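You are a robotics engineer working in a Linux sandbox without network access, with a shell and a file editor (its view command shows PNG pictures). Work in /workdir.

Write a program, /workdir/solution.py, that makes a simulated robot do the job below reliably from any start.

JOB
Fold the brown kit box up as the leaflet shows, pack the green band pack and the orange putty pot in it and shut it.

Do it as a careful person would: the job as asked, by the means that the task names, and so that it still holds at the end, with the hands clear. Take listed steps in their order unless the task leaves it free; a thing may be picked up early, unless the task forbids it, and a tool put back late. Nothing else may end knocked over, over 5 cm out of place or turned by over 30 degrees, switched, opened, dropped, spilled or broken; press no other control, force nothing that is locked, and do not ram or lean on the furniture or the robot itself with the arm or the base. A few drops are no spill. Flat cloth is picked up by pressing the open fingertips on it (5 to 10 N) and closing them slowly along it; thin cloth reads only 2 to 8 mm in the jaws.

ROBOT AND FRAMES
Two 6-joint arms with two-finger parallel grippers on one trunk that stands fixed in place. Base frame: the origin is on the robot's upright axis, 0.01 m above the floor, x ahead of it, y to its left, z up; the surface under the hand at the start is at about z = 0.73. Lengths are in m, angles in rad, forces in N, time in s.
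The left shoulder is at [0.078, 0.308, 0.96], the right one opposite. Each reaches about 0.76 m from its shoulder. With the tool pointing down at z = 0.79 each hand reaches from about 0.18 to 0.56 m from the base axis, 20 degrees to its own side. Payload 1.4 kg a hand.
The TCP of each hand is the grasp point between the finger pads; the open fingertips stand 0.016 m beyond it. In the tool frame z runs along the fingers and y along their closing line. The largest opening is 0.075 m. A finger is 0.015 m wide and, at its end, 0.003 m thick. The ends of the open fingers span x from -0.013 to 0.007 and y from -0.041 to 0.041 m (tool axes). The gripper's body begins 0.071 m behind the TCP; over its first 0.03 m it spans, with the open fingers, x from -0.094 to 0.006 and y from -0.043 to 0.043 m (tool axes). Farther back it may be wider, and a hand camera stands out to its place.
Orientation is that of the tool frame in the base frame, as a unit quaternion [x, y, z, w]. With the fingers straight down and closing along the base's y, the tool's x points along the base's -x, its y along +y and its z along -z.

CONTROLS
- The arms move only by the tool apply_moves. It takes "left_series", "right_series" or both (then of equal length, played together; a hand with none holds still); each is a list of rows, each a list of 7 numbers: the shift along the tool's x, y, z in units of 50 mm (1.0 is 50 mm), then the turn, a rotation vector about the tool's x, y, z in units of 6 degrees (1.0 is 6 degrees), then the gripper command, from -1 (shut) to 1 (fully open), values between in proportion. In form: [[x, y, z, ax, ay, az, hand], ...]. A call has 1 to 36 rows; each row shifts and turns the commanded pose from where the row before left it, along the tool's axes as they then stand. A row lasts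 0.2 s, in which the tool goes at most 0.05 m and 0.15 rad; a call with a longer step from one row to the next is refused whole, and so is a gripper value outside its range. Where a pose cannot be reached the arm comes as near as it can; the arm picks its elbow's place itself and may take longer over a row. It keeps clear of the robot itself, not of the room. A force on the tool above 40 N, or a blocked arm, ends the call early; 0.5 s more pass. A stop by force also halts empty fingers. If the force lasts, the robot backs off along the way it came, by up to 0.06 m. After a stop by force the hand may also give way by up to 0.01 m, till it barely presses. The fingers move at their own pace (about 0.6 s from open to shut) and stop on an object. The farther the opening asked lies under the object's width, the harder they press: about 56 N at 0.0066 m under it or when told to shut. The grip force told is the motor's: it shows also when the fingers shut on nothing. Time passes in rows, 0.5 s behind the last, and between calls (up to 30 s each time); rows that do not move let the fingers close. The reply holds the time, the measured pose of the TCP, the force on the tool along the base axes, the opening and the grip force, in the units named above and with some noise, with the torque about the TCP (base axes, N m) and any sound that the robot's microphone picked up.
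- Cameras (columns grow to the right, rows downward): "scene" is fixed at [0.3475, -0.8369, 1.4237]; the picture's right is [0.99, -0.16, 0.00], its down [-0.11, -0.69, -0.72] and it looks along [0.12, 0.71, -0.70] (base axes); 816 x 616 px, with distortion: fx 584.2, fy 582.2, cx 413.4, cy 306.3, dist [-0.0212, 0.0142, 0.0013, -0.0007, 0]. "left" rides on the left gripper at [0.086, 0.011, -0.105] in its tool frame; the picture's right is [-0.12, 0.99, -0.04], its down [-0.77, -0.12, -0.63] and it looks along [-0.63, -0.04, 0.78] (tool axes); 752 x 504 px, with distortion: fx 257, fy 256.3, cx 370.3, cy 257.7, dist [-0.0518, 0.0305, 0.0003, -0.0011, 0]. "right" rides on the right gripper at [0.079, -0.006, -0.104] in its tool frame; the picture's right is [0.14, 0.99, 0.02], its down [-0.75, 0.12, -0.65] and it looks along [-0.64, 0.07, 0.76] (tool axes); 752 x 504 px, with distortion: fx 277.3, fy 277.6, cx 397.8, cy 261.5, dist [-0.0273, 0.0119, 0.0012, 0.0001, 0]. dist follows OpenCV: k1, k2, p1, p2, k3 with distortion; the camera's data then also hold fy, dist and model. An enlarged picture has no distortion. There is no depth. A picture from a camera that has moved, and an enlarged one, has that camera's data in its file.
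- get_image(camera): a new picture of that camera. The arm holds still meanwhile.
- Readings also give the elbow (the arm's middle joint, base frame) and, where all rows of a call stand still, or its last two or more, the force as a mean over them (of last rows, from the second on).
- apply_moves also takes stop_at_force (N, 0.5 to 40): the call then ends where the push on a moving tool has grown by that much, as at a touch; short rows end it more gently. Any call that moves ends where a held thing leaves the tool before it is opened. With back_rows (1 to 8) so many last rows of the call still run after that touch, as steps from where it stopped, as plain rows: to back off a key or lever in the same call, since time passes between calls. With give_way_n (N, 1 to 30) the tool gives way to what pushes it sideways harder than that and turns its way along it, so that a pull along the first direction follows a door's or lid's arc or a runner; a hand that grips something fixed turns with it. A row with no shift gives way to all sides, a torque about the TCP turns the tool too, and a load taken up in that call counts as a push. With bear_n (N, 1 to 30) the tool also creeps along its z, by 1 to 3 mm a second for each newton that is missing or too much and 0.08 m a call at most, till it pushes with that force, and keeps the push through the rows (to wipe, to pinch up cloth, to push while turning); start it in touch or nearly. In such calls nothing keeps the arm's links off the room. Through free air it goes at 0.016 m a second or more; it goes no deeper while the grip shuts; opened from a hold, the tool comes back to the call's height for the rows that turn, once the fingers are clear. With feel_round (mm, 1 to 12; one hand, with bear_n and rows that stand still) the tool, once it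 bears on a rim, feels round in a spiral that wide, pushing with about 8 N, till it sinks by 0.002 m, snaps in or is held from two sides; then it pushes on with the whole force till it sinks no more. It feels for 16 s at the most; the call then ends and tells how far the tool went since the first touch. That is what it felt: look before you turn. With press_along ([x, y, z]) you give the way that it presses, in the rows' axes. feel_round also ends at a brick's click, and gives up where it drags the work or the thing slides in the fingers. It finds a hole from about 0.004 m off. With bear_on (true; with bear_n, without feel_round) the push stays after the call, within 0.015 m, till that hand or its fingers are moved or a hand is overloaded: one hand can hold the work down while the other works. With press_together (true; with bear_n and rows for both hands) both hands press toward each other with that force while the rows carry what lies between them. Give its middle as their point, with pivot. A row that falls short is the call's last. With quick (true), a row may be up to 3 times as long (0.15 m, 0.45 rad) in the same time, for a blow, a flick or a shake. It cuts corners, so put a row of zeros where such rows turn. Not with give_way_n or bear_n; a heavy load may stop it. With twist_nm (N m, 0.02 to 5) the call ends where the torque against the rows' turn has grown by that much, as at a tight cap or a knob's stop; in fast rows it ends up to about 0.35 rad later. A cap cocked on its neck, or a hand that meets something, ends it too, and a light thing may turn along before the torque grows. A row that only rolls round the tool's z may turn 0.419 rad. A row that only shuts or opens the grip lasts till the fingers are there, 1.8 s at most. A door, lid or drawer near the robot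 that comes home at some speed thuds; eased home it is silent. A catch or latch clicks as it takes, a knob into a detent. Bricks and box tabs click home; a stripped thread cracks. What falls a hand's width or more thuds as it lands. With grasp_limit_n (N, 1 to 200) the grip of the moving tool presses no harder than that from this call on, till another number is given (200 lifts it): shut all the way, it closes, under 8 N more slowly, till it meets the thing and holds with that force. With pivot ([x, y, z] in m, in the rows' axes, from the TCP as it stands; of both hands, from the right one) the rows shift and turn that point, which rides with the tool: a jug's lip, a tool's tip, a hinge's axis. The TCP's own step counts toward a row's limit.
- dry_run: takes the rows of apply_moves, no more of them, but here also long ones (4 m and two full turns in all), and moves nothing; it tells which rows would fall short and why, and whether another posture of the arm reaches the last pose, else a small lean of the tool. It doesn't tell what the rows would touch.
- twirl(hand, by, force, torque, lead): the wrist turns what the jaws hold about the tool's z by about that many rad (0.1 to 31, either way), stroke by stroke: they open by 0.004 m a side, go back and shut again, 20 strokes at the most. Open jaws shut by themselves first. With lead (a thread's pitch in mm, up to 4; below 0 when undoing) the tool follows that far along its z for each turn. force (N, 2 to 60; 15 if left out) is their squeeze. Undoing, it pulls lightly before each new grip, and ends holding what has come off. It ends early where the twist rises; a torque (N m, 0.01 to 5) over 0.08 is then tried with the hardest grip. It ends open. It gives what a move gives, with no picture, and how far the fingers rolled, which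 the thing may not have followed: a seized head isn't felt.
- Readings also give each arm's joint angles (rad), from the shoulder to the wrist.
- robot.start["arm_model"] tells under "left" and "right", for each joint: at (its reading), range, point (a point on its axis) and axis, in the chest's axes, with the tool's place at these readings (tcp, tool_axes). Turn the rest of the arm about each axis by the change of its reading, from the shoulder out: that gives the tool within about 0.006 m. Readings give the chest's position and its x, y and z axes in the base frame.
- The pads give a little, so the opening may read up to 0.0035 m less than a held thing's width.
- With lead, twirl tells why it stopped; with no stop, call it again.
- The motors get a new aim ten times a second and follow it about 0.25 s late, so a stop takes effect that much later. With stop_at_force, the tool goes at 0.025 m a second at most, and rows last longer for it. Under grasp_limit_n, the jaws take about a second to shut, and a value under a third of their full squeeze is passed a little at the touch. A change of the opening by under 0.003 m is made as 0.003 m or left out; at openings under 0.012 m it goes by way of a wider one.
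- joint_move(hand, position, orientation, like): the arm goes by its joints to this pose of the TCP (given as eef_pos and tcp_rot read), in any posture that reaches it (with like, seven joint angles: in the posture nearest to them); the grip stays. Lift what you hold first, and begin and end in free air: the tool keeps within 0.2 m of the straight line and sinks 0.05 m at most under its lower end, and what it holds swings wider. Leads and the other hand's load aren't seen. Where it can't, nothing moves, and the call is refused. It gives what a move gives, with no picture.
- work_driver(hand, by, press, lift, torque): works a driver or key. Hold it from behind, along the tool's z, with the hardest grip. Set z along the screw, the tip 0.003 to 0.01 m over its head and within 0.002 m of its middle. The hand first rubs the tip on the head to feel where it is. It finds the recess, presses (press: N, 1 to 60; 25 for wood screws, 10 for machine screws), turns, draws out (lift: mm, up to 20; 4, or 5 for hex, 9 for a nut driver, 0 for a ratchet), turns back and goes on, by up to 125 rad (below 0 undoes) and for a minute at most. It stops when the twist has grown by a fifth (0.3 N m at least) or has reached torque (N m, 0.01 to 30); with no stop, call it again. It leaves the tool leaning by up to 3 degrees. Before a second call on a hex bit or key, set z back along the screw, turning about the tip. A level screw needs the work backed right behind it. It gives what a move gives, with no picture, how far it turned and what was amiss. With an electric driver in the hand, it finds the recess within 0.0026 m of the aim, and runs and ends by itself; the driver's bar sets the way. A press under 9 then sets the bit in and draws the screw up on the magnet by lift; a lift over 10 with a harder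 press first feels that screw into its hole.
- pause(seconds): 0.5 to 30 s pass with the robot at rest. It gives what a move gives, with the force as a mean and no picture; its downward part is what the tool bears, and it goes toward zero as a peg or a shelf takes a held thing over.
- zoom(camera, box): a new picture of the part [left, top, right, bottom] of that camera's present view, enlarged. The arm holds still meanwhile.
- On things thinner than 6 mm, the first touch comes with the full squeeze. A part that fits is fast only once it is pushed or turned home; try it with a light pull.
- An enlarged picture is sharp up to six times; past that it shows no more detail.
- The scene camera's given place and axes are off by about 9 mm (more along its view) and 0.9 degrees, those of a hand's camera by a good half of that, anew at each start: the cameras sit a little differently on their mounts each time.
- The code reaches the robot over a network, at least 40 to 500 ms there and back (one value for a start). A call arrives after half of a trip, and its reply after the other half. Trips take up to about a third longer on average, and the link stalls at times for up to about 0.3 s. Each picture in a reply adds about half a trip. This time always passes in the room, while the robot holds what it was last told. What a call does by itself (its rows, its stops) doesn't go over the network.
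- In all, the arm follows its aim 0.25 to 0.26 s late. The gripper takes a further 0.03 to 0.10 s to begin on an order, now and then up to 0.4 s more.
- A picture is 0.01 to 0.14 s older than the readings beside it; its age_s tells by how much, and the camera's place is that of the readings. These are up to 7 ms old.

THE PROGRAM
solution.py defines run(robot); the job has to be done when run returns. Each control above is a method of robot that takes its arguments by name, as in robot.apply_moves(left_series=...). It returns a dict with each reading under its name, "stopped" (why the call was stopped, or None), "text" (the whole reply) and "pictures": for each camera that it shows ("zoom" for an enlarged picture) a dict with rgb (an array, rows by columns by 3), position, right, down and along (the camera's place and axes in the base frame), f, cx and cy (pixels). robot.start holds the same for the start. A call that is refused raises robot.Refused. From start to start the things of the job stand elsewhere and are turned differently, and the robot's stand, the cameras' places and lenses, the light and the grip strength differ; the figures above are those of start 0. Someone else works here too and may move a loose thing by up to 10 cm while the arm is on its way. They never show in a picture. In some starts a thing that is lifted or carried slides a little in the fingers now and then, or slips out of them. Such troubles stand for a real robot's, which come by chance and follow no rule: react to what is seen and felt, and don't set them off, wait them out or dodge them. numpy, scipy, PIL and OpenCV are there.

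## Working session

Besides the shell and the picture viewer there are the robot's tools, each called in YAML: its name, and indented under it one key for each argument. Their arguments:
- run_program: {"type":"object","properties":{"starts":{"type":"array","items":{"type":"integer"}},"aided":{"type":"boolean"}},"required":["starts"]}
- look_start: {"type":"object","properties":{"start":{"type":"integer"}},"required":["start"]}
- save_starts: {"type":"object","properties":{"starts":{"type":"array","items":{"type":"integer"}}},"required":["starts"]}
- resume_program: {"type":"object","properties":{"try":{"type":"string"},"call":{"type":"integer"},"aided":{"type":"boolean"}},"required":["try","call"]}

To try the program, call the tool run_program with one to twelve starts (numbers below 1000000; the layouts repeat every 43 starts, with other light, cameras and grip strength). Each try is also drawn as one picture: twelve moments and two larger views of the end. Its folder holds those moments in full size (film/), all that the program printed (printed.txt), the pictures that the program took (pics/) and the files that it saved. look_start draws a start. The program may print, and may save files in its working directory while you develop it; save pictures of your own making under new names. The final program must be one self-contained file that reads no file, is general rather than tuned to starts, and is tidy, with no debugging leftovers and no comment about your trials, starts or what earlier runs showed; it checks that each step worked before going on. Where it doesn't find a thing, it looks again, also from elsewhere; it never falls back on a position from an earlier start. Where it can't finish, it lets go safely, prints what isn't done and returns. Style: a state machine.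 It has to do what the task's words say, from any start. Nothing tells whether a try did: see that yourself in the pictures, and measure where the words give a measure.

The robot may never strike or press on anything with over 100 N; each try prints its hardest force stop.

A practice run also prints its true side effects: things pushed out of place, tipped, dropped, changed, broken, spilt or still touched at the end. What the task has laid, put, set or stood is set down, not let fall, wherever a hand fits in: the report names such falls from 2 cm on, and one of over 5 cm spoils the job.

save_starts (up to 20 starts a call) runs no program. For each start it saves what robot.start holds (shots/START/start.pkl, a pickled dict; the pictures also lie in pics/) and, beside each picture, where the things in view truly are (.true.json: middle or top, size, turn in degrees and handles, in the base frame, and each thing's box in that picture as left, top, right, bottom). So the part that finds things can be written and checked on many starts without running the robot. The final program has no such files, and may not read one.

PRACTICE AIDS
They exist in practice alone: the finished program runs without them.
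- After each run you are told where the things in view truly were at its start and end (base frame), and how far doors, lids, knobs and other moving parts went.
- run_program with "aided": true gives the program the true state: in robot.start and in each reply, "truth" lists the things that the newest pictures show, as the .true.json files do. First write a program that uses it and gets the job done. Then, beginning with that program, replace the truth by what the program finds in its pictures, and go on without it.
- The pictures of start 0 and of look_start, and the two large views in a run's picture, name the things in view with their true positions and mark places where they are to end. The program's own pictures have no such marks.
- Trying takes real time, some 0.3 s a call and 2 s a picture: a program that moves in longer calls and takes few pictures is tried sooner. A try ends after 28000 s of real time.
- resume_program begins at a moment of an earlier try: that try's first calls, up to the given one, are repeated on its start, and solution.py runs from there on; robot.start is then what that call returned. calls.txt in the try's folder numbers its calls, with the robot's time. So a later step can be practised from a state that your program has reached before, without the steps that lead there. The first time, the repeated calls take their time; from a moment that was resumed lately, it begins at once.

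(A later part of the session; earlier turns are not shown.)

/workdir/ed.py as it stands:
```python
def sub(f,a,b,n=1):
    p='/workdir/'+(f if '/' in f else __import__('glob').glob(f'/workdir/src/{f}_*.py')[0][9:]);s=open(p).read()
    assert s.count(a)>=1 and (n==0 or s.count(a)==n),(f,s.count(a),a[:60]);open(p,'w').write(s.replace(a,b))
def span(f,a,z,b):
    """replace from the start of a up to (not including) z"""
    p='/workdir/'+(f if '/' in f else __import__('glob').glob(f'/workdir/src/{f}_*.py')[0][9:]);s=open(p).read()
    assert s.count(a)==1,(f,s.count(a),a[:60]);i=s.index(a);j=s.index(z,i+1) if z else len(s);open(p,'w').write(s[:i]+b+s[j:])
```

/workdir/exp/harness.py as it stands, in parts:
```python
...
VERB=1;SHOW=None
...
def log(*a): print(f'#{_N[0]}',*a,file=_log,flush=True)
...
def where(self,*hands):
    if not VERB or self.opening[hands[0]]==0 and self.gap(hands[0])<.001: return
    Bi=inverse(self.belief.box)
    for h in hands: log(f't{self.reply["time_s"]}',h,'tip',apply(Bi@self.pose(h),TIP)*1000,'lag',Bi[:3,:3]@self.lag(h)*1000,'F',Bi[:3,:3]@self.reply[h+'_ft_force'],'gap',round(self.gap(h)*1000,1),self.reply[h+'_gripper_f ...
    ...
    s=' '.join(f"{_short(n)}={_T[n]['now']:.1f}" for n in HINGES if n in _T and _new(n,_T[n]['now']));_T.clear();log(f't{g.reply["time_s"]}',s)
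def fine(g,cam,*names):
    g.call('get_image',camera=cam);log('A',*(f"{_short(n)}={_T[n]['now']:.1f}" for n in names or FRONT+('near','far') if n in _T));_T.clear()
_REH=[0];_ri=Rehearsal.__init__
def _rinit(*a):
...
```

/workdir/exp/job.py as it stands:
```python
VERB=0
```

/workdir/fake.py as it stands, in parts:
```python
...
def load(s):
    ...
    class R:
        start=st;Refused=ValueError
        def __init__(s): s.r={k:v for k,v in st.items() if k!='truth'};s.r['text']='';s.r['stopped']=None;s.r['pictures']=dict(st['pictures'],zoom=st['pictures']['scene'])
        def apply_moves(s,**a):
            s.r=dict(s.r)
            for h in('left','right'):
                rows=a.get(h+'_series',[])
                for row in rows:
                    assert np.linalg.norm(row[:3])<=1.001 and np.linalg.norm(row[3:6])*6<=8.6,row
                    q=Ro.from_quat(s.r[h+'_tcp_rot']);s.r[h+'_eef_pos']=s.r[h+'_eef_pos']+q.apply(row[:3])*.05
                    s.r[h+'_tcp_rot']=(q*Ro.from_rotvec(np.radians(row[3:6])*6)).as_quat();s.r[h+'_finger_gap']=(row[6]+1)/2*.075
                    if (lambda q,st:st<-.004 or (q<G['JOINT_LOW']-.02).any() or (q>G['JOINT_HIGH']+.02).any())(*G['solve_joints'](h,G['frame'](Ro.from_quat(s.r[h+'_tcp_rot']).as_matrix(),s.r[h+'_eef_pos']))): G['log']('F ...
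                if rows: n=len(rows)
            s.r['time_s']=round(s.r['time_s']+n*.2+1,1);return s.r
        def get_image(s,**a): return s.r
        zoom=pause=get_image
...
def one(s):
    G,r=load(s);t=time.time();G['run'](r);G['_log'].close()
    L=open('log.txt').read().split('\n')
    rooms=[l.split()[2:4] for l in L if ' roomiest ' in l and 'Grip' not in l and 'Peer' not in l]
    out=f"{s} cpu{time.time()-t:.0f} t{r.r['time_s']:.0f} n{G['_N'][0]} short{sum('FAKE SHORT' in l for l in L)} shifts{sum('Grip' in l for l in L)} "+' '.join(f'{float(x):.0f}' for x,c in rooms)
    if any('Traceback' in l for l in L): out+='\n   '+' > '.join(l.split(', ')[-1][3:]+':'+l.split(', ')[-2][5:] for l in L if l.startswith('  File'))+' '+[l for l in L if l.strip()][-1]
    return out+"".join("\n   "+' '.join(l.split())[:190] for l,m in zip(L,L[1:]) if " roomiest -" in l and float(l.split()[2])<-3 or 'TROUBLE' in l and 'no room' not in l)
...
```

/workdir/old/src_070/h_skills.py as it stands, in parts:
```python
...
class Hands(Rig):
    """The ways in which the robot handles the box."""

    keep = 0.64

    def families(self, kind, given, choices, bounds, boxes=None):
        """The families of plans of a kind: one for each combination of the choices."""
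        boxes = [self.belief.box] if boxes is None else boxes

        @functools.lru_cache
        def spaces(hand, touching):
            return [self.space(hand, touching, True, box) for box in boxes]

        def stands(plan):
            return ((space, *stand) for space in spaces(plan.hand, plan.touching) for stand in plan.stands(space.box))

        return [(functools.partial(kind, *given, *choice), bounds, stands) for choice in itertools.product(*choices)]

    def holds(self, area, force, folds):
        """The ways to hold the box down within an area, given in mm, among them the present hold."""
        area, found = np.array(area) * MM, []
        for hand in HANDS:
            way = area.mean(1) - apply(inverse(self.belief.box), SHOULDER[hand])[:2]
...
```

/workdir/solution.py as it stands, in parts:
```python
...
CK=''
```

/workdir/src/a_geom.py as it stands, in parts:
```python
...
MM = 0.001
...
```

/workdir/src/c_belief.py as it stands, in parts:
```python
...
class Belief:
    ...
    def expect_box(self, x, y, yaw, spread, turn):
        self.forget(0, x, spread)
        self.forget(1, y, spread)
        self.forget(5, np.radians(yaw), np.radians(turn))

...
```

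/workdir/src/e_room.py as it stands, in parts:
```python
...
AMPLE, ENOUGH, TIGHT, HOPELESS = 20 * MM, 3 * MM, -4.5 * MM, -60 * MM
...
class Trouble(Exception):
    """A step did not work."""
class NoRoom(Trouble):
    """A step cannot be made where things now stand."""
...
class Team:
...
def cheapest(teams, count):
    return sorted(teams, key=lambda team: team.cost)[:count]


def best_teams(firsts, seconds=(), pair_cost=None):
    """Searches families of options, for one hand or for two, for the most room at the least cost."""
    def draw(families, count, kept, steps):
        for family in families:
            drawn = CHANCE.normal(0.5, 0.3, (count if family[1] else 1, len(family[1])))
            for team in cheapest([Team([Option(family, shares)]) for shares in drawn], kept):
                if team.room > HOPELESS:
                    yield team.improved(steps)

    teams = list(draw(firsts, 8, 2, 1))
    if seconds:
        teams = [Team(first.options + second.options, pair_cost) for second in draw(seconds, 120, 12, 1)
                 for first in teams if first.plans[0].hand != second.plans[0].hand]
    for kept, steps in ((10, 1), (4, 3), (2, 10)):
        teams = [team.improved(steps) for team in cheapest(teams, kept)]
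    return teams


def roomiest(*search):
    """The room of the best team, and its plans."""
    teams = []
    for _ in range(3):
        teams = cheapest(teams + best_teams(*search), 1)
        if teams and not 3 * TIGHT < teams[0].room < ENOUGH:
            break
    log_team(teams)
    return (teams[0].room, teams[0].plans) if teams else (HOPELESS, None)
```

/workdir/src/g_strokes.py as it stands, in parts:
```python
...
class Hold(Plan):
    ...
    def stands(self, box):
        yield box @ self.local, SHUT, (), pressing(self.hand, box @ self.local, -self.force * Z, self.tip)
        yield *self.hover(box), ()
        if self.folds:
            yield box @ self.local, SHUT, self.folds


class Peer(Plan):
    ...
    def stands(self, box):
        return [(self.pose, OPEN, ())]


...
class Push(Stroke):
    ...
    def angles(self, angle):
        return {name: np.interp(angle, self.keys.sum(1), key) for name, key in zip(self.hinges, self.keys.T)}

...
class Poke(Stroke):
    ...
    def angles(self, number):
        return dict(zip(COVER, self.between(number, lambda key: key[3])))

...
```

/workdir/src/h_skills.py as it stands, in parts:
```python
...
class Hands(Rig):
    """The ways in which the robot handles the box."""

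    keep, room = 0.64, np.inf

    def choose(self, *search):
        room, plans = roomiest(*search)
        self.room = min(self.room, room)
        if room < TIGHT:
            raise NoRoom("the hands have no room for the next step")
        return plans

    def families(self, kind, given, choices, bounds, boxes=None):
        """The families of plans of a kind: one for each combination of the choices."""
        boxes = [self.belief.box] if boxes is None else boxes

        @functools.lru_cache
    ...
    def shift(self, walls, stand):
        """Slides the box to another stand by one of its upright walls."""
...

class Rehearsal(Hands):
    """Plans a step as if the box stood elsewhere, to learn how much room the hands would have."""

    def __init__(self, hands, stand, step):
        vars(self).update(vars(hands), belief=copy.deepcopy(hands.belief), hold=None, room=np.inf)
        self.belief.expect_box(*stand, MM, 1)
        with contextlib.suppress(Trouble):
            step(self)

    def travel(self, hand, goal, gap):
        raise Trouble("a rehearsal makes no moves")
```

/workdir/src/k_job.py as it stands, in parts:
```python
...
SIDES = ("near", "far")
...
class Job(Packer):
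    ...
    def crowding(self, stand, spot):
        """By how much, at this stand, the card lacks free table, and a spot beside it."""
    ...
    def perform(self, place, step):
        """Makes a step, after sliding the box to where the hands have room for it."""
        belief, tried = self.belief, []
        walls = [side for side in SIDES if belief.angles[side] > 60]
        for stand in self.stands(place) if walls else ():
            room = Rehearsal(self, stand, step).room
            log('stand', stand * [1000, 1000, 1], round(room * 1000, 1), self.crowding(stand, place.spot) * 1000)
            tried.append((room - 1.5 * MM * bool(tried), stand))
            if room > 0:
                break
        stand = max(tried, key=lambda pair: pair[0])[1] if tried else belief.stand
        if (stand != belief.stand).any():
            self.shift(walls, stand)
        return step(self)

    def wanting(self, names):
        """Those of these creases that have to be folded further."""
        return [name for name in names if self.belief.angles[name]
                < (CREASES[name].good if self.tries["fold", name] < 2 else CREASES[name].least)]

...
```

```bash
cd /workdir && grep -hE "rehearsed.*(Poke|Clasp)" tmp/fake*/log.txt | cut -c1-220 | tr -s ' ' | awk 'NR%6==1'; python3 - <<'E'
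from ed import *
sub('h','''    keep, room = 0.64, np.inf

    def choose(self, *search):
        room, plans = roomiest(*search)
        self.room = min(self.room, room)
''','''    keep = 0.64

    def __init__(self, robot):
        super().__init__(robot)
        self.rehearsed = []

    def choose(self, *search):
        if self.rehearsed:
            log('planned', *self.rehearsed[0])
            return self.rehearsed.pop(0)
        room, plans = roomiest(*search)
''')
span('h','class Rehearsal(Hands):',None,'''class Rehearsal(Hands):
    """Plans a step, up to its first move, for the box at a stand; notes the plans and their room."""

    def __init__(self, hands, stand, step):
        vars(self).update(vars(hands), belief=copy.deepcopy(hands.belief), stand=stand, plans=[], room=np.inf)
        self.elsewhere = (stand != hands.belief.stand).any()
        if self.elsewhere:
            self.hold = None
            self.belief.expect_box(*stand, MM, 1)
        with contextlib.suppress(Trouble):
            step(self)

    def choose(self, *search):
        room, plans = roomiest(*search)
        self.room = min(self.room, room)
        self.plans.append(plans)
        return plans or self.travel()

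    def travel(self, *_):
        raise Trouble("a rehearsal makes no moves")

    move = travel
''')
span('k','''        belief, tried = self.belief, []
''','    def wanting','''        belief, rehearsals = self.belief, []
        walls = [side for side in SIDES if belief.angles[side] > 60]
        for stand in self.stands(place) if walls else [belief.stand]:
            rehearsals.append(Rehearsal(self, stand, step))
            log('stand', (stand * [1000, 1000, 1]).round(), round(rehearsals[-1].room * 1000, 1), round(self.crowding(stand, place.spot).max() * 1000))
            if rehearsals[-1].room > -0.7 * MM * len(rehearsals):
                break
        best = max(rehearsals, key=lambda rehearsal: rehearsal.room - 1.5 * MM * rehearsal.elsewhere)
        if best.room < TIGHT:
            raise NoRoom("the hands have no room for the next step")
        if best.elsewhere:
            self.shift(walls, best.stand)
        self.rehearsed = best.plans if (np.abs(belief.stand - best.stand) < (8 * MM, 8 * MM, 2.5)).all() else []
        return step(self)

''')
sub('e','if teams and not 3 * TIGHT < teams[0].room < ENOUGH:','if teams and teams[0].room > ENOUGH - earlier * 2.5 * MM:')
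sub('e','''    for _ in range(3):
        teams = cheapest(teams +''','''    for earlier in range(3):
        teams = cheapest(teams +''')
sub('e','teams = list(draw(firsts, 8, 2, 1))\n    if seconds:','teams = list(draw(firsts, 14, 2, 2))\n    if seconds and any(team.room > 3 * TIGHT for team in teams):')
sub('./fake.py',"rooms=[l.split()[2:4] for l in L if ' roomiest ' in l and 'Grip' not in l and 'Peer' not in l]","rooms=[l.split()[2:4] if ' roomiest ' in l else l.split()[-2:] for l in L if ' stand ' in l or ' roomiest ' in l and 'Grip' not in l and 'Peer' not in l]")
E
./mk exp/job.py && time python3 fake.py 14 17
```

```text
#318 rehearsed -2.3 17 Poke right lid at-2 f-1 p4 s-0.1 g0 Clamp left front at-24 f1 p-5 l3 g32 ['1:-2 p7-flap'] []
#318 rehearsed -3.6 23 Poke right lid at-0 f-1 p13 s0.0 g0 Clamp left front at-23 f1 p-6 l4 g32 ['1:-4 p7-flap'] []
#306 rehearsed -1.8 16 Poke right lid at0 f-1 p1 s-0.1 g0 Clamp left front at4 f1 p-0 l8 g32 ['1:-2 p7-flap'] []
#306 rehearsed -5.8 60 Poke right lid at30 f-1 p-6 s-0.1 g0 Clamp left front at-20 f1 p-5 l4 g32 ['1:-6 p7-flap', '8:-5 p1-far back ear'] []
#308 rehearsed -2.0 22 Poke right lid at0 f-1 p3 s-0.2 g0 Clamp left front at1 f1 p-3 l7 g32 ['1:-2 p7-flap', '5:1 p8-lid'] []
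#186 rehearsed -1.0 27 Clasp left inner at-25 f-1 p-13 g0 Hold right [ 8. 60.] lean [-12. -32.] x [-1. 0.1] [] ['0:-1 p8-far']
#322 rehearsed -1.6 18 Poke right lid at-0 f-1 p2 s-0.1 g0 Clamp left front at-21 f1 p-6 l5 g32 ['1:-2 p7-flap'] []
14 cpu12 t277 n68 short0 shifts0 
   #20 TROUBLE not enough values to unpack (expected 2, got 1)
   #25 TROUBLE not enough values to unpack (expected 2, got 1)
   #31 TROUBLE not enough values to unpack (expected 2, got 1)
   #37 TROUBLE not enough values to unpack (expected 2, got 1)
   #43 TROUBLE not enough values to unpack (expected 2, got 1)
   #49 TROUBLE not enough values to unpack (expected 2, got 1)
   #55 TROUBLE not enough values to unpack (expected 2, got 1)
   #61 TROUBLE not enough values to unpack (expected 2, got 1)
   #67 TROUBLE not enough values to unpack (expected 2, got 1)
Not done: folding the sides up, and all that follows it (not enough values to unpack (expected 2, got 1)).
17 cpu29 t299 n68 short0 shifts0 
   #20 TROUBLE not enough values to unpack (expected 2, got 1)
   #25 TROUBLE not enough values to unpack (expected 2, got 1)
   #31 TROUBLE not enough values to unpack (expected 2, got 1)
   #37 TROUBLE not enough values to unpack (expected 2, got 1)
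   #43 TROUBLE not enough values to unpack (expected 2, got 1)
   #49 TROUBLE not enough values to unpack (expected 2, got 1)
   #55 TROUBLE not enough values to unpack (expected 2, got 1)
   #61 TROUBLE not enough values to unpack (expected 2, got 1)
   #67 TROUBLE not enough values to unpack (expected 2, got 1)
real	0m29.535s
user	0m41.288s
sys	0m0.262s
```

```bash
cd /workdir && python3 - <<'E'
from ed import *
sub('e','''teams = list(draw(firsts, 14, 2, 2))
    if seconds and any(team.room > 3 * TIGHT for team in teams):''','''teams = [team for team in draw(firsts, 14, 2, 2) if team.room > HOPELESS / 3]
    if teams and seconds:''')
sub('./fake.py','start=st;Refused=ValueError','start=st;Refused=BlockingIOError')
E
./mk exp/job.py && time python3 fake.py 14 17
```

```text
14 cpu112 t981 n383 short0 shifts5 10 8 11 10 9 9 15 6 -10 -4 10 17 7 -1 -4 -2 1 6 10 12 3 6 13 8 16 -2 -2 -2 2 12 5 13 2
   #57 TROUBLE the left arm finds no free way
17 cpu81 t846 n352 short0 shifts3 9 4 8 9 9 12 6 7 11 7 7 7 13 8 3 6 15 8 14 -2 -2 -2 1 8 2 7 3
real	1m52.900s
user	3m12.894s
sys	0m0.322s
```

```bash
cd /workdir && grep -E "^#(4[5-9]|5[0-9]|6[0-5]) " tmp/fake14/log.txt | cut -c1-150; python3 - <<'E'
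from ed import *
sub('exp/harness.py','if not VERB or self.opening','if self.opening')
sub('exp/harness.py','''def fine(g,cam,*names):
''','''def fine(g,cam,*names):
    if not VERB: return
''')
sub('./L',"a=sys.argv[1:]","a=sys.argv[1:];V='-v' in a;a=[x for x in a if x!='-v']")
sub('./L',"if not lo<=n<=hi or","if not lo<=n<=hi or not V and (' tip ' in l or ' drive ' in l or ' stand ' in l and float(l.split()[-2])>0) or")
sub('./L',"    if m and re.match(r't[","""    if not V: l=re.sub(r' Hold .*|planned | x \\[.*?\\]','',l)
    if m and m[2].startswith('CK') and out: out[-1]+=' CK'+(m[1] if not out[-1].startswith('#'+m[1]+' ') else '')
    elif m and re.match(r't[""")
sub('./L',"+'*'))[-1]","+('' if a and '_' in a[0] else '*')))[-1]")
sub('./L',"d=sorted","if a and ':' in a[0]: a[0]=a[0].replace(':','_start')\nd=sorted")
E
./mk exp/job.py
```

```text
#45 TEXT None ['']
#45 drive 136 136 0.2 1
#46 TEXT None ['']
#47 TEXT None ['']
#48 TEXT None ['']
#48 stand [ 396. -179.    8.] 10.8 0
#49 TEXT None ['']
#49 roomiest 13.2 2 Grip right far at-30 f-1 p2 g0
#50 TEXT None ['']
#51 TEXT None ['']
#52 TEXT None ['']
#53 TEXT None ['']
#54 TEXT None ['']
#54 planned Prise left near at3 f-1 p24 g49 Hold right [35.  3.] lean [ -6. -26.] x [-0.7 -0.6]
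#55 TEXT None ['']
#56 TEXT None ['']
#57 TEXT None ['']
#57 TROUBLE the left arm finds no free way
#58 TEXT None ['']
#59 TEXT None ['']
#59 roomiest 11.8 4 Peer
#60 TEXT None ['']
#61 TEXT None ['']
#62 TEXT None ['']
#63 TEXT None ['']
#63 roomiest 60.2 3 Peer
#64 TEXT None ['']
#64 stand [ 396. -179.    8.] 9.6 0
#64 planned Prise left near at18 f-1 p24 g48 Hold right [39. 17.] lean [-1.  0.] x [-0.2  1. ]
#65 TEXT None ['']
```

run_program:
  starts: [1,17]
  aided: true

```text
start 1: the program ran to its end; ended at 1602 s after 710 calls; force stops 0; side effects: loan shorts was pushed out of place; picture: runs/072_start1/film.png
truly, at the start (base frame, m): brown kit box middle [0.369, -0.184, 0.747], turned 178.0 degrees; green band pack middle [0.562, 0.032, 0.764], turned 136.0 degrees; brown kit box inside top [0.369, -0.186, 0.749], turned 178.0 degrees; orange putty pot middle [0.577, -0.098, 0.767], turned 116.0 degrees; blue plug middle [0.243, 0.411, 0.762], turned 87.0 degrees; red plug middle [0.241, 0.38, 0.762], turned -91.0 degrees; black plug middle [0.24, 0.349, 0.762], turned 87.0 degrees; yellow plug middle [0.239, 0.318, 0.762], turned 87.0 degrees; brown kit box back wall middle [0.365, -0.292, 0.747], turned to 0.1 degrees (shut 90.0, open 0.0); brown kit box right side middle [0.251, -0.179, 0.747], turned to 0.0 degrees (shut 90.0, open 0.0); brown kit box right back ear middle [0.247, -0.287, 0.747], turned to 0.0 degrees (shut 90.0, open 0.0); green plug middle [0.238, 0.288, 0.762], turned 87.0 degrees; brown kit box front wall middle [0.373, -0.076, 0.747], turned to -0.0 degrees (shut 90.0, open 0.0); blue lead middle [0.471, 0.402, 0.758]; suction unit middle [0.333, 0.195, 0.804], turned 178.0 degrees; red lead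 middle [0.47, 0.371, 0.758]
truly, at the end (base frame, m): brown kit box middle [0.385, -0.05, 0.747], turned -178.0 degrees; green band pack middle [0.562, 0.032, 0.764], turned 136.0 degrees; brown kit box inside top [0.385, -0.051, 0.749], turned -178.0 degrees; orange putty pot middle [0.577, -0.098, 0.767], turned 116.0 degrees; blue plug middle [0.243, 0.411, 0.763], turned -87.0 degrees; red plug middle [0.241, 0.38, 0.762], turned -91.0 degrees; black plug middle [0.24, 0.349, 0.763], turned -90.0 degrees; blue shorts middle [0.382, -0.573, 0.776], its own corners (two of the hem, then the upper outer ends) [[0.342, -0.538, 0.747], [0.295, -0.681, 0.747], [0.385, -0.718, 0.75], [0.473, -0.598, 0.748]], the middle of its top edge [0.36, -0.654, 0.747], 20% lying open; brown kit box lid flap middle [0.397, -0.336, 0.803], turned to 70.6 degrees (shut 90.0, open 0.0); yellow plug middle [0.239, 0.318, 0.763], turned -91.0 degrees; brown kit box right lid wing middle [0.308, -0.261, 0.785], turned to 91.3 degrees (shut 90.0, open 0.0); blue lead middle [0.471, 0.402, 0.758]; red lead middle [0.47, 0.371, 0.758]; black lead middle [0.469, 0.339, 0.758]; brown kit box lid middle [0.394, -0.259, 0.764], turned to 14.0 degrees (shut 90.0, open 0.0); suction unit middle [0.333, 0.196, 0.804], turned 178.0 degrees
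truly, parts that move: brown kit box back wall turns from 90 (shut) to 0 (open) degrees: 0.1 at the start, -1.6 to 4.2 on the way, -1.2 at the end; brown kit box right side turns from 90 (shut) to 0 (open) degrees: 0 at the start, 0 to 135.1 on the way, 78.8 at the end; brown kit box right back ear turns from 90 (shut) to 0 (open) degrees: 0 at the start, -1.6 to 157.5 on the way, 91.6 at the end; brown kit box front wall turns from 90 (shut) to 0 (open) degrees: -0 at the start, -0 to 94.7 on the way, 13.4 at the end; brown kit box left side turns from 90 (shut) to 0 (open) degrees: 0 at the start, 0 to 137.6 on the way, 74 at the end; brown kit box right front ear turns from 90 (shut) to 0 (open) degrees: -0 at the start, -1.6 to 133.6 on the way, 75.5 at the end; brown kit box lid turns from 90 (shut) to 0 (open) degrees: 0.5 at the start, 0 to 45.9 on the way, 14 at the end; brown kit box left back ear turns from 90 (shut) to 0 (open) degrees: 0 at the start, -6.2 to 160 on the way, 92.7 at the end
Not done: raising the back wall and the lid, and all that follows it (a move was cut short).

start 17: the program ran to its end; ended at 953 s after 469 calls; force stops 0; side effects: none; picture: runs/072_start17/film.png
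truly, at the start (base frame, m): brown kit box middle [0.291, -0.082, 0.745], turned 160.0 degrees; green band pack middle [0.578, 0.037, 0.762], turned -101.0 degrees; brown kit box inside top [0.291, -0.084, 0.746], turned 160.0 degrees; orange putty pot middle [0.548, -0.053, 0.765], turned 44.0 degrees; brown kit box left back ear middle [0.366, -0.223, 0.745], turned to 0.0 degrees (shut 90.0, open 0.0); brown kit box left lid wing middle [0.321, -0.32, 0.745], turned to 0.0 degrees (shut 90.0, open 0.0); brown kit box back wall middle [0.255, -0.184, 0.745], turned to -0.0 degrees (shut 90.0, open 0.0); brown kit box left side middle [0.403, -0.122, 0.745], turned to -0.0 degrees (shut 90.0, open 0.0); brown kit box lid middle [0.221, -0.281, 0.745], turned to -0.0 degrees (shut 90.0, open 0.0); brown kit box right front ear middle [0.216, 0.059, 0.745], turned to -0.0 degrees (shut 90.0, open 0.0); suction unit middle [0.326, 0.251, 0.802], turned 176.0 degrees; brown kit box inner wall middle [0.347, 0.076, 0.745], turned to -0.0 degrees (shut 90.0, open 0.0); brown kit box wall top middle [0.337, 0.048, 0.745], turned to -0.0 degrees (shut 90.0, open 0.0); brown kit box front wall middle [0.327, 0.02, 0.745], turned to -0.0 degrees (shut 90.0, open 0.0); brown kit box right side middle [0.18, -0.043, 0.745], turned to -0.0 degrees (shut 90.0, open 0.0); brown kit box lid flap middle [0.188, -0.374, 0.745], turned to 0.0 degrees (shut 90.0, open 0.0)
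truly, at the end (base frame, m): brown kit box middle [0.402, -0.108, 0.745], turned -178.0 degrees; green band pack middle [0.578, 0.037, 0.762], turned -100.0 degrees; brown kit box inside top [0.402, -0.11, 0.746], turned -178.0 degrees; orange putty pot middle [0.549, -0.053, 0.765], turned 45.0 degrees; blue shorts middle [0.319, -0.555, 0.776], its own corners (two of the hem, then the upper outer ends) [[0.269, -0.543, 0.744], [0.268, -0.663, 0.745], [0.375, -0.683, 0.748], [0.41, -0.535, 0.746]], the middle of its top edge [0.332, -0.635, 0.745], 18% lying open; brown kit box right lid wing middle [0.304, -0.327, 0.745], turned to 0.4 degrees (shut 90.0, open 0.0); suction unit middle [0.326, 0.251, 0.802], turned 176.0 degrees; brown kit box lid flap middle [0.415, -0.418, 0.745], turned to 0.0 degrees (shut 90.0, open 0.0); brown kit box lid middle [0.411, -0.319, 0.745], turned to 0.0 degrees (shut 90.0, open 0.0); electrotherapy board middle [0.461, 0.332, 0.748], turned 176.0 degrees; brown kit box right back ear middle [0.338, -0.188, 0.777], turned to 91.5 degrees (shut 90.0, open 0.0); brown kit box back wall middle [0.407, -0.216, 0.745], turned to -0.0 degrees (shut 90.0, open 0.0); brown kit box left lid wing middle [0.518, -0.318, 0.745], turned to 0.2 degrees (shut 90.0, open 0.0); brown kit box left back ear middle [0.477, -0.183, 0.779], turned to 90.4 degrees (shut 90.0, open 0.0); brown kit box right side middle [0.306, -0.112, 0.771], turned to 78.6 degrees (shut 90.0, open 0.0)
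truly, parts that move: brown kit box left back ear turns from 90 (shut) to 0 (open) degrees: 0 at the start, -0.1 to 156.2 on the way, 90.4 at the end; brown kit box left lid wing turns from 90 (shut) to 0 (open) degrees: 0 at the start, 0 to 0.2 on the way, 0.2 at the end; brown kit box back wall turns from 90 (shut) to 0 (open) degrees: -0 at the start, -1.2 to 1.5 on the way, -0 at the end; brown kit box left side turns from 90 (shut) to 0 (open) degrees: -0 at the start, -0 to 134.2 on the way, 72.9 at the end; brown kit box lid turns from 90 (shut) to 0 (open) degrees: -0 at the start, -0 to 0.9 on the way, 0 at the end; brown kit box right front ear turns from 90 (shut) to 0 (open) degrees: -0 at the start, -8.1 to 133.5 on the way, 75.5 at the end; brown kit box inner wall turns from 90 (shut) to 0 (open) degrees: -0 at the start, -0 to 97.4 on the way, 37.9 at the end; brown kit box wall top turns from 90 (shut) to 0 (open) degrees: -0 at the start, -0.3 to 53 on the way, 24.4 at the end
Not done: rolling the front wall over till its tabs click, and all that follows it (the tabs do not click).
```

```bash
cd /workdir; ./L 072:1
```

```text
/workdir/runs/072_start1
#10 fit r 0.93 [364 -178] 3 d [-5 6 -5] 5 
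#10 fit r 0.94 [365 -177] -0 
#10 fit r 0.81 [357 -178] 0 
#18 fit l 0.84 [360 -182] -1 d [-9 2 -0] 1 
#18 fit l 0.84 [361 -184] -1 
#18 fit l 0.87 [363 -182] -2 
#21 item green 0.81 [557 30 756] 139 [562 32 764] 136.0 0
#21 item orang 1.0 [574 -98 756] -4 [577 -98 767] 116.0 0 CK
#21 Prise right far at-37 f1 p12 g48
#25 fit l 0.82 [364 -183] -2 d [-5 1 2] 0 
#35 fit r 0.85 [364 -182] -3 d [-5 2 2] -1 
#42 felt 2.8
#48 fit r 0.86 [364 -182] -2 d [-5 2 1] 0 far=4~5/15 CK
#48 Prise right far at-37 f1 p12 g51
#50 fit r 0.85 [364 -182] -3 d [-5 2 1] -1 far=7~4/15
#61 fit r 0.73 [361 -183] -2 d [-8 1 1] 0 far=43/48 CK
#61 Push right far at-18 f1 p11 g40
#65 fit l 0.81 [359 -182] -3 d [-9 1 1] -1 
#75 fit r 0.71 [362 -182] -3 d [-7 1 1] -1 
#88 fit r 0.84 [363 -182] -3 d [-5 2 1] -1 far=80/80 CK
#89 roomiest 16.3 1 Grip right far at0 f1 p0 g0
#93 fit r 0.87 [363 -182] -3 d [-5 1 1] 0 
#97 fit rs 0.88 [403 -122] 6 d [-5 1 2] 0 
#97 Prise left near at-4 f-1 p22 g44
#99 fit r 0.88 [403 -121] 6 d [-5 2 2] 0 
#108 fit l 0.89 [402 -122] 6 d [-6 1 -0] 0 
#121 fit l 0.90 [401 -124] 6 d [-7 -1 -1] 0 near=18/18 CK
#121 Push right near at-6 f-1 p-11 g56
#125 fit l 0.81 [397 -123] 6 d [-11 0 -0] 0 
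#135 felt 4.0
#138 fit r 0.88 [402 -120] 5 d [-6 3 4] -1 
#151 fit r 0.72 [404 -120] 6 d [-5 3 4] 0 near=79/78 CK CK
#151 Tuck right far at0 f1 p3 t0 l-8 g40
#155 fit l 0.92 [398 -121] 6 d [-11 2 3] 0 
#157 fit l 0.92 [397 -122] 6 d [-12 1 3] 0 
#165 felt 3.6
#168 fit r 0.89 [403 -123] 6 d [-6 0 2] 0 
#183 fit r 0.90 [403 -123] 6 d [-6 0 2] 0 fbe=94/94 CK
#183 Tuck right near at0 f-1 p-0 t0 l-9 g40
#185 fit r 0.79 [403 -123] 6 d [-6 0 2] 0 
#200 fit r 0.87 [405 -123] 6 d [-4 -0 2] 0 nbe=94/92 CK
#200 Tuck left far at0 f-1 p-10 t-18 l-2 g50
#204 fit r 0.79 [402 -124] 6 d [-7 -1 2] 0 
#213 fit l 0.85 [402 -125] 6 d [-7 -2 2] 0 
#226 fit l 0.87 [401 -125] 6 d [-8 -2 2] 0 ffe=82/82 CK
#226 Tuck left near at0 f1 p22 t30 l-9 g40
#228 fit l 0.72 [401 -124] 6 d [-8 -1 2] 0 
#241 fit l 0.80 [404 -123] 7 d [-5 -0 2] 1 nfe=79/77 CK CK
#241 Prise left inner at-1 f1 p-0 g47
#246 fit r 0.87 [402 -123] 6 d [-7 -0 2] 0 
#255 fit l 0.79 [402 -121] 6 d [-7 2 2] 0 
#268 fit l 0.77 [402 -120] 6 d [-7 2 2] 0 front=-1/0 rim=4~5/0 inner=1~5/0 CK
#268 Prise left inner at0 f1 p-0 g48
#270 fit l 0.78 [402 -120] 6 d [-7 2 2] 0 
#282 fit l 0.75 [402 -121] 6 d [-7 1 2] 0 front=4/1 rim=20~5/30 inner=17~5/8 CK
#282 Push left inner at-5 f1 p-6 g54
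#286 fit r 0.73 [402 -123] 6 d [-7 -1 2] 0 rim=20~5/30
#295 fit l 0.74 [401 -122] 6 d [-8 -0 2] 0 rim=22~5/30 inner=16~5/8
#307 fit l 0.69 [401 -124] 6 d [-8 -2 2] 0 front=39/39 rim=28~5/31 inner=10~5/8 CK
#307 Clasp left inner at7 f1 p-3 g0
#307 Roll left inner at7 f1 p-3 g0
#310 fit l 0.57 [403 -123] 6 d [-6 -1 3] 0 
#334 TEXT stopped in row 2 (left hand): the held thing left the tool; the commanded pose is now the measured one ['stopped in row 2 (left hand): the held thing left the tool; the commanded pose is now the measured one']
#334 TROUBLE a move was cut short
#342 fit lr 0.76 [402 -125] 6 d [-5 -1 2] -1 front=53/53 rim=38~4/31 inner=47~10/53
#342 Clasp left inner at2 f1 p-2 g0
#342 Roll left inner at2 f1 p-2 g0
#344 fit r 0.77 [401 -124] 6 d [-6 -0 3] -1 
#352 fit l 0.76 [402 -125] 6 d [-5 -1 3] -1 rim=38~3/31 inner=48~3/53
#377 fit r 0.33 [399 -122] 6 d [-11 53 4] -1 front=89/8 rim=57/30 inner=122/54 near=88/78 nfe=90/77 far=88/80 ffe=90/81
#377 TROUBLE the box does not look as expected
#386 fit lr 0.55 [403 -169] 7 d [-7 1 4] 0 front=63/21 rim=50~6/29 inner=112~6/50
#386 roomiest 22.9 1 Grip right near at0 f1 p-0 g0
#389 fit r 0.56 [403 -170] 7 d [-7 0 4] 0 front=63/21 rim=50~6/29 inner=112~6/50
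#394 fit rs 0.56 [398 -122] 6 d [-6 1 4] 0 front=63/22 rim=49~6/29 inner=112~6/50
#394 Clasp left inner at19 f1 p-4 g0
#394 Roll left inner at19 f1 p-4 g0
#397 fit r 0.91 [398 -123] 6 d [-6 -0 3] 0 
#406 fit l 0.48 [398 -120] 6 d [-6 3 3] 0 front=63/22 rim=50~5/29 inner=112~5/50
#445 fit r 0.36 [398 -121] 5 d [-6 2 3] -1 front=89/13 rim=57/24 inner=122/40 near=88/79 nfe=90/76 far=88/74 ffe=90/82
#445 TROUBLE the box does not look as expected
#454 fit lr 0.56 [400 -124] 6 d [-4 -1 3] 0 front=80/13 rim=60~5/24 inner=117~5/40 CK
#454 roomiest 18.6 1 Grip right near at0 f1 p0 g0
#456 fit r 0.63 [399 -123] 5 d [-5 -0 3] -1 front=80/13 rim=60~5/24 inner=117~4/40
#460 fit rs 0.67 [372 -3] -2 d [-4 -1 4] -1 front=80/16 rim=60~5/28 inner=116~4/48
#460 roomiest 13.3 12 Prise right far wing at9 f1 p10 g55
#465 fit l 0.91 [374 -2] -1 d [-2 -0 4] 0 
#472 fit r 0.90 [371 -1] -2 d [-5 1 4] -1 
#483 fit r 0.91 [370 -2] -2 d [-6 -0 4] -1 fw=15/18 CK
#483 Push right far wing at22 f1 p16 g40
#485 fit r 0.90 [370 -2] -2 d [-6 -0 5] -1 
#499 fit r 0.72 [370 -0] -1 d [-6 2 5] 0 fw=94/88 CK
#500 roomiest 17.5 1 Grip left near at0 f-1 p-0 g0
#504 fit l 0.55 [374 -2] -1 d [-1 -1 4] 1 front=80/16 inner=116~4/48
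#508 fit ls 0.61 [386 -8] 3 d [-4 -1 4] -1 front=80/15 rim=60~5/31 inner=116~4/48
#508 roomiest 10.1 20 Prise left near wing at-10 f-1 p27 g40
#512 fit r 0.72 [386 -8] 3 d [-4 -1 4] -1 
#521 fit l 0.89 [389 -8] 4 d [-1 -1 4] 0 
#523 fit l 0.89 [390 -7] 4 d [-0 -0 5] 0 
#533 fit l 0.88 [389 -8] 4 d [-1 -1 5] 0 nw=12/14 CK
#533 Push right far wing at-3 f1 p5 g52
#537 fit l 0.90 [391 -4] 4 d [1 3 5] 1 
#544 fit r 0.67 [386 -6] 3 d [-4 1 5] 0 
#546 fit r 0.72 [386 -6] 3 d [-4 1 5] 0 
#556 fit r 0.88 [385 -8] 3 d [-5 -1 5] 0 fw=96/94 CK
#556 Push right near wing at-2 f-1 p-2 g41
#560 fit l 0.88 [386 -5] 4 d [-4 2 5] 1 
#562 fit l 0.88 [387 -5] 4 d [-3 2 5] 1 
#568 felt 2.3
#571 fit r 0.88 [386 -5] 3 d [-4 3 4] -1 front=80/15
#586 fit r 0.87 [385 -4] 4 d [-5 3 4] 0 nw=91/92 CK
#586 Prise right flap at-34 f-1 p17 g50
#588 fit r 0.74 [385 -6] 4 d [-5 1 4] 0 
#599 fit r 0.74 [384 -6] 4 d [-6 1 4] 0 flap=13/14 CK
#599 Push right flap at3 f-1 p-1 g42
#603 fit l 0.85 [386 -6] 4 d [-4 1 4] 0 
#611 fit r 0.67 [382 -5] 4 d [-8 2 4] 0 
#624 fit r 0.69 [383 -7] 4 d [-7 0 4] 0 flap=71/71 CK CK
#625 roomiest 18.8 1 Grip right near at0 f1 p1 g0
#629 fit r 0.62 [386 -8] 4 d [-4 -1 4] 0 front=80/16 rim=60~5/31 inner=116~4/48
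#633 fit rs 0.68 [384 -47] 3 d [-5 -1 4] 0 front=80/13 rim=60~4/31 inner=115~4/48
#633 Prise right lid at4 f-1 p2 g65
#638 fit l 0.55 [386 -46] 4 d [-3 0 4] 1 front=80/13 rim=59~4/31 inner=116~4/48
#646 fit r 0.64 [383 -45] 3 d [-6 1 4] 0 front=80/13 rim=59~4/31 inner=116~4/48
#648 fit r 0.68 [383 -44] 3 d [-6 2 4] 0 front=80/13 rim=59~4/31 inner=116~4/48
#658 fit r 0.60 [382 -43] 3 d [-7 3 4] 0 front=80/13 rim=59~4/31 inner=116~4/48 lid=16/16 CK
#658 Poke right lid at-0 f-1 p6 s0.1 g0 Clamp left front at-23 f1 p-4 l4 g32
#662 fit l 0.52 [385 -47] 4 d [-4 -1 4] 1 front=81/13 rim=58~4/31 inner=117~4/48
#667 fit r 0.62 [384 -45] 3 d [-5 1 4] 0 front=81/13 rim=58~4/31 inner=118~4/48
#678 fit lr 0.37 [364 -12] -2 d [-6 -8 -4] 1 tilt6 front=81/24 rim=58~4/31 inner=118~3/50 back=28 lid=4/26
#678 TROUBLE the box does not look as expected
#688 fit lr 0.73 [365 0] -3 d [-4 1 2] -1 back=-1/-2 lid=14/14
#688 stand [385 -46 3] -0.4 0
#688 roomiest 18.8 1 Grip right near at-0 f1 p0 g0
#690 fit r 0.61 [365 -0] -3 d [-4 1 2] -1 front=81/24 rim=58~4/31 inner=117~3/50
#694 fit rs 0.63 [380 -49] 2 d [-5 1 3] 0 front=81/13 rim=58~4/31 inner=117~3/50
#694 Poke right lid at-0 f-1 p6 s-0.0 g0 Clamp left front at-20 f1 p-4 l4 g32
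#695 TEXT None ['the left wrist leant on something, up to 4 N']
#697 fit l 0.00 [380 -49] 2 d [-5 1 3] 0 front=81/13 rim=58~4/31 inner=117~3/50
#697 TROUBLE the box does not look as expected
#698 TEXT None ['left hand out of reach, approached as far as the arm can: row 5 (row 5: the arm would meet the other arm; short by 0.012 m and 0.0 rad)']
#699 TEXT None ['right hand out of reach, approached as far as the arm can: row 1 (row 1: the arm would meet the other arm; short by 0.006 m and 0.017 rad)']
#699 TROUBLE the right arm finds no free way
#700 TEXT None ['left hand out of reach, approached as far as the arm can: row 4 (row 4: the arm would meet the other arm; short by 0.009 m and 0.0 rad)']
#701 TEXT None ['right hand out of reach, approached as far as the arm can: row 5 (row 5: the arm would meet the other arm; short by 0.012 m and 0.0 rad)']
#701 TROUBLE the right arm finds no free way
#702 TEXT None ['left hand out of reach, approached as far as the arm can: row 5 (row 5: the arm would meet the other arm; short by 0.004 m and 0.0 rad)']
#703 TEXT None ['right hand out of reach, approached as far as the arm can: row 4 (row 4: the arm would meet the other arm; short by 0.003 m and 0.0 rad)']
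#703 TROUBLE the right arm finds no free way
#705 TROUBLE the right arm finds no free way
#705 TROUBLE the right arm finds no free way
#706 TEXT None ['right hand out of reach, approached as far as the arm can: row 6 (row 6: the arm would meet the other arm; short by 0.01 m and 0.052 rad)']
#706 TROUBLE a move was cut short
#707 TEXT None ['right hand out of reach, approached as far as the arm can: row 1 (row 1: the arm would meet the other arm; short by 0.011 m and 0.07 rad)']
#707 TROUBLE a move was cut short
```

```bash
cd /workdir && python3 - <<'E'
from ed import *
sub('./L',"print(d);","""if not V:
    def dull(l):
        m=re.match(r'#\\d+ fit \\w+ ([\\d.]+) \\S+ \\S+ \\S+( d \\S+ \\S+ \\S+ \\S+)? *$',l);return m and float(m[1])>.6
    out=[re.sub(r' \\[\\d+ -?\\d+\\] -?\\d+ d',' d',l) for l in out if not dull(l)]
print(d);""")
E
./L 072:17; for s in 1 17; do ls -l --time-style=+%H:%M:%S runs/072_start$s/ck* | awk '{printf "%s %s; ", $6, substr($7,length($7)-6,3)}'; echo; done
```

```text
/workdir/runs/072_start17
#21 item green 0.69 [578 47 752] 83 [578 37 762] -101.0 0
#21 item orang 1.0 [556 -46 752] 8 [548 -53 765] 44.0 0 CK
#21 Prise right far at-35 f-1 p6 g40
#46 fit r 0.87 d [5 3 -1] 2 far=4/2 CK
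#46 Prise left far at-59 f-1 p-24 g65
#67 felt 2.0
#73 fit l 0.75 d [0 3 -0] 1 far=42/42 CK
#73 Push left far at-60 f-1 p-25 g40
#87 fit l 0.89 d [0 4 -0] 1 far=78/77 CK
#88 roomiest 12.4 3 Grip right far at40 f-1 p4 g0
#95 Prise right near at-32 f-1 p-18 g48
#120 fit r 0.88 d [1 10 -2] 2 near=6/6 CK
#120 Prise right near at-32 f-1 p-26 g47
#131 fit r 0.75 d [1 11 -2] 1 near=42/42 CK
#131 Push right near at-60 f-1 p-19 g40
#149 fit r 0.83 d [-1 9 -2] 2 near=84/81 CK CK
#149 Tuck right far at0 f1 p8 t2 l-7 g40
#160 felt 4.0
#178 fit r 0.85 d [1 5 -1] 2 fbe=91/91 CK
#178 Tuck right near at0 f-1 p-4 t0 l-9 g40
#206 fit r 0.90 d [3 7 -1] 2 nbe=92/92 CK
#206 Tuck left far at0 f-1 p3 t-20 l-5 g40
#232 fit l 0.70 d [1 7 -0] 1 ffe=80/81 CK
#232 Tuck left near at0 f1 p10 t30 l-9 g40
#247 fit l 0.79 d [2 7 -0] 1 nfe=78/77 CK CK
#247 Prise left inner at-1 f1 p3 g57
#265 felt 2.1
#271 fit l 0.85 d [-0 9 -0] 1 front=1/0 rim=5~5/8 inner=5~5/4 CK
#271 Push left inner at-2 f1 p1 g54
#297 fit l 0.77 d [-0 8 1] 1 front=41/42 rim=23~5/22 inner=8~5/8 CK
#297 Clasp left inner at13 f1 p7 g0
#297 Roll left inner at13 f1 p7 g0
#331 TEXT stopped in row 1 (left hand): the held thing left the tool; the commanded pose is now the measured one ['stopped in row 1 (left hand): the held thing left the tool; the commanded pose is now the measured one']
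#331 TROUBLE a move was cut short
#339 fit lr 0.79 d [1 6 1] 1 front=54/53 rim=26~5/28 inner=51~4/50
#339 Clasp left inner at11 f1 p5 g0
#339 Roll left inner at11 f1 p5 g0
#373 fit r 0.34 d [-1 52 1] 1 front=89/28 rim=57/26 inner=122/36 near=88/77 nfe=90/63 far=88/77 ffe=90/80
#373 TROUBLE the box does not look as expected
#382 fit lr 0.77 d [2 7 1] 1 front=40/40 rim=20~5/25 inner=44~4/38
#382 roomiest 16.3 1 Grip right near at-0 f1 p-2 g0
#384 fit r 0.67 d [0 8 2] 1 inner=43~4/38
#389 fit rs 0.46 d [4 8 2] 2 inner=43~4/38 near=75/82 nfe=70/78
#389 roomiest 8.1 12 Clasp left inner at24 f1 p4 g0
#389 roomiest 21.3 9 Roll left inner at24 f1 p4 g0
#392 fit r 0.85 d [3 6 2] 2 near=75/82 nfe=69/78
#402 fit l 0.46 d [6 2 2] 1 inner=42~4/38 nfe=70/78
#417 fit r 0.00 d [-2 -254 2] 26 front=89/30 rim=57/25 inner=122/37 near=88/79 nfe=90/76 far=88/77 ffe=90/70
#417 TROUBLE the box does not look as expected
#426 fit lr 0.75 d [-0 5 2] 1 front=40/41 rim=22~5/24 inner=41~5/38
#426 roomiest 16.6 1 Grip right near at-0 f1 p-1 g0
#429 fit r 0.59 d [-0 5 2] 1 
#434 fit rs 0.54 d [1 5 2] 1 
#434 Clasp left inner at9 f1 p8 g0
#434 Roll left inner at9 f1 p8 g0
#460 fit r 0.00 d [-2 -242 2] 35 front=89/31 rim=57/25 inner=122/35 near=88/79 nfe=90/76 far=88/73 ffe=90/77
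#460 TROUBLE the box does not look as expected
#468 fit lr 0.76 d [1 5 2] 1 front=40/41 rim=20~5/24 inner=48~4/38

06:59:35 021; 07:00:55 048; 07:01:48 061; 07:03:24 088; 07:05:36 121; 07:06:55 151; 07:08:28 183; 07:09:39 200; 07:11:03 226; 07:12:00 241; 07:13:07 268; 07:13:47 282; 07:15:07 307; 07:23:39 454; 07:25:18 483; 07:26:03 499; 07:28:18 533; 07:29:41 556; 07:31:14 586; 07:32:20 599; 07:33:46 624; 07:35:36 658; 
06:59:35 021; 07:00:44 046; 07:02:04 073; 07:02:45 087; 07:04:16 120; 07:04:49 131; 07:05:27 149; 07:06:44 178; 07:07:59 206; 07:09:20 232; 07:10:09 247; 07:11:08 271; 07:12:16 297; 
```

```bash
cd /workdir && ./L 072:1 307 377 -v | cut -c1-330; ./L 072:1 407 445 -v | cut -c1-330
```

```text
/workdir/runs/072_start1
#307 fit l 0.69 [401 -124] 6 d [-8 -2 2] 0 front=39/39 rim=28~5/31 inner=10~5/8 CK
#307 stand [401 -124 6] 3.9 0
#307 planned Clasp left inner at7 f1 p-3 g0 Hold right [-28 60] lean [-22 -36] x [-0.9 0.4]
#307 planned Roll left inner at7 f1 p-3 g0 Hold right [-5 -65] lean [-6 -2] x [-0.6 0.8]
#310 fit l 0.57 [403 -123] 6 d [-6 -1 3] 0 
#314 t683.0 left tip [15.2 85.1 77.4] lag [1.4 -0.5 7] F [-1 3.9 3.9] gap 55.5 0.0 tilt [-3.9 7.6]
#315 drive 162 154 4 2 | 166 162 5.5 4 | 174 167 5.8 5 | 179 174 7.0 6 | 186 180 7.6 9 | 192 181 8.5 9 | 193 182 10.9 9 | 194 182 13.3 9
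#323 t695.1 left tip [15.4 75 72.9] lag [2.2 -3.4 1.7] F [6.1 -7 0.4] gap 59.3 0.0 tilt [-4 9.1]
#324 drive 162 157 4 3 | 169 164 4.6 2 | 176 171 5.2 2 | 183 177 5.8 2 | 189 183 6.7 2 | 195 187 7.6 3 | 199 193 9.1 3 | 205 208 10.0 3 | 220 219 8.2 3 | 231 231 7.6 3
#334 TEXT stopped in row 2 (left hand): the held thing left the tool; the commanded pose is now the measured one ['stopped in row 2 (left hand): the held thing left the tool; the commanded pose is now the measured one']
#334 TROUBLE a move was cut short
#342 fit lr 0.76 [402 -125] 6 d [-5 -1 2] -1 front=53/53 rim=38~4/31 inner=47~10/53
#342 stand [402 -125 6] 2.3 0
#342 planned Clasp left inner at2 f1 p-2 g0 Hold right [-28 60] lean [-21 -37] x [-0.9 0.4]
#342 planned Roll left inner at2 f1 p-2 g0 Hold right [0 -197] lean [-0 2] x [-1 0]
#344 fit r 0.77 [401 -124] 6 d [-6 -0 3] -1 
#352 fit l 0.76 [402 -125] 6 d [-5 -1 3] -1 rim=38~3/31 inner=48~3/53
#356 t775.6 left tip [6.7 89.6 70.5] lag [-0.3 2.5 -0.1] F [-5.5 7 0.3] gap 52.1 0.0 tilt [-2.1 6.6]
#357 drive 162 158 4 9 | 170 165 4.3 7 | 177 176 4.9 3 | 188 185 4.3 1 | 197 191 4.3 5 | 203 194 5.2 6 | 206 195 7.0 6 | 207 196 9.4 5 | 208 196 11.8 5
#366 t790.0 left tip [7.1 79.9 67.1] lag [0.8 1.7 -4.2] F [5.3 -5.8 -0.7] gap 58.9 0.1 tilt [-1.9 7.6]
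#367 drive 162 159 4 7 | 171 170 4.0 11 | 182 185 3.4 13 | 197 226 1.6 17 | 238 270 1 15
#373 t800.0 left tip [1.6 111.6 32.5] lag [0.6 34.7 0.3] F [1.2 9.5 3.3] gap 17.9 10.1 tilt [-2.3 -6.4]
#377 fit r 0.33 [399 -122] 6 d [-11 53 4] -1 front=89/8 rim=57/30 inner=122/54 near=88/78 nfe=90/77 far=88/80 ffe=90/81
#377 TROUBLE the box does not look as expected
/workdir/runs/072_start1
#410 t901.6 left tip [22.7 99.4 18.5] lag [-2 5.5 -3.7] F [4.6 -4.7 -1.3] gap 31.9 0.2 tilt [-3.5 11]
#411 drive 162 150 4 9 | 162 150 6.7 12 | 162 150 9.4 17 | 162 150 12.1 22
#415 t908.2 left tip [22.3 97.6 17.9] lag [-2.4 6.2 -5.9] F [1.2 -1.5 -2.4] gap 32.3 0.0 tilt [-3.3 11]
#416 drive 162 150 4 8 | 162 150 6.7 14 | 162 150 9.4 16 | 162 150 12.1 22 | 162 150 14.8 27 | 162 150 17.5 30
#422 t917.7 left tip [22.3 96.4 18.7] lag [-2.4 5 -5.1] F [-0.5 0.4 -1.8] gap 31.9 0.0 tilt [-3.3 11.3]
#423 drive 162 150 4 7 | 162 150 6.7 11 | 162 150 9.4 16 | 162 150 12.1 22 | 162 150 14.8 25 | 162 150 17.5 30 | 162 150 20.2 33
#430 t928.4 left tip [23 96.4 17.9] lag [-1.7 5 -5.9] F [5.1 -4.6 -2.3] gap 31.9 0.0 tilt [-3.3 11.3]
#431 drive 162 150 4 9 | 162 150 6.7 11 | 162 150 9.4 17 | 162 150 12.1 22 | 162 150 14.8 27 | 162 150 17.5 30 | 162 150 20.2 32 | 162 150 22.9 31
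#439 t941.0 left tip [22.1 97.3 18.2] lag [-2.6 5.9 -5.6] F [6.2 -4.5 -2.2] gap 31.5 0.0 tilt [-3.4 11.2]
#445 fit r 0.36 [398 -121] 5 d [-6 2 3] -1 front=89/13 rim=57/24 inner=122/40 near=88/79 nfe=90/76 far=88/74 ffe=90/82
#445 TROUBLE the box does not look as expected
```

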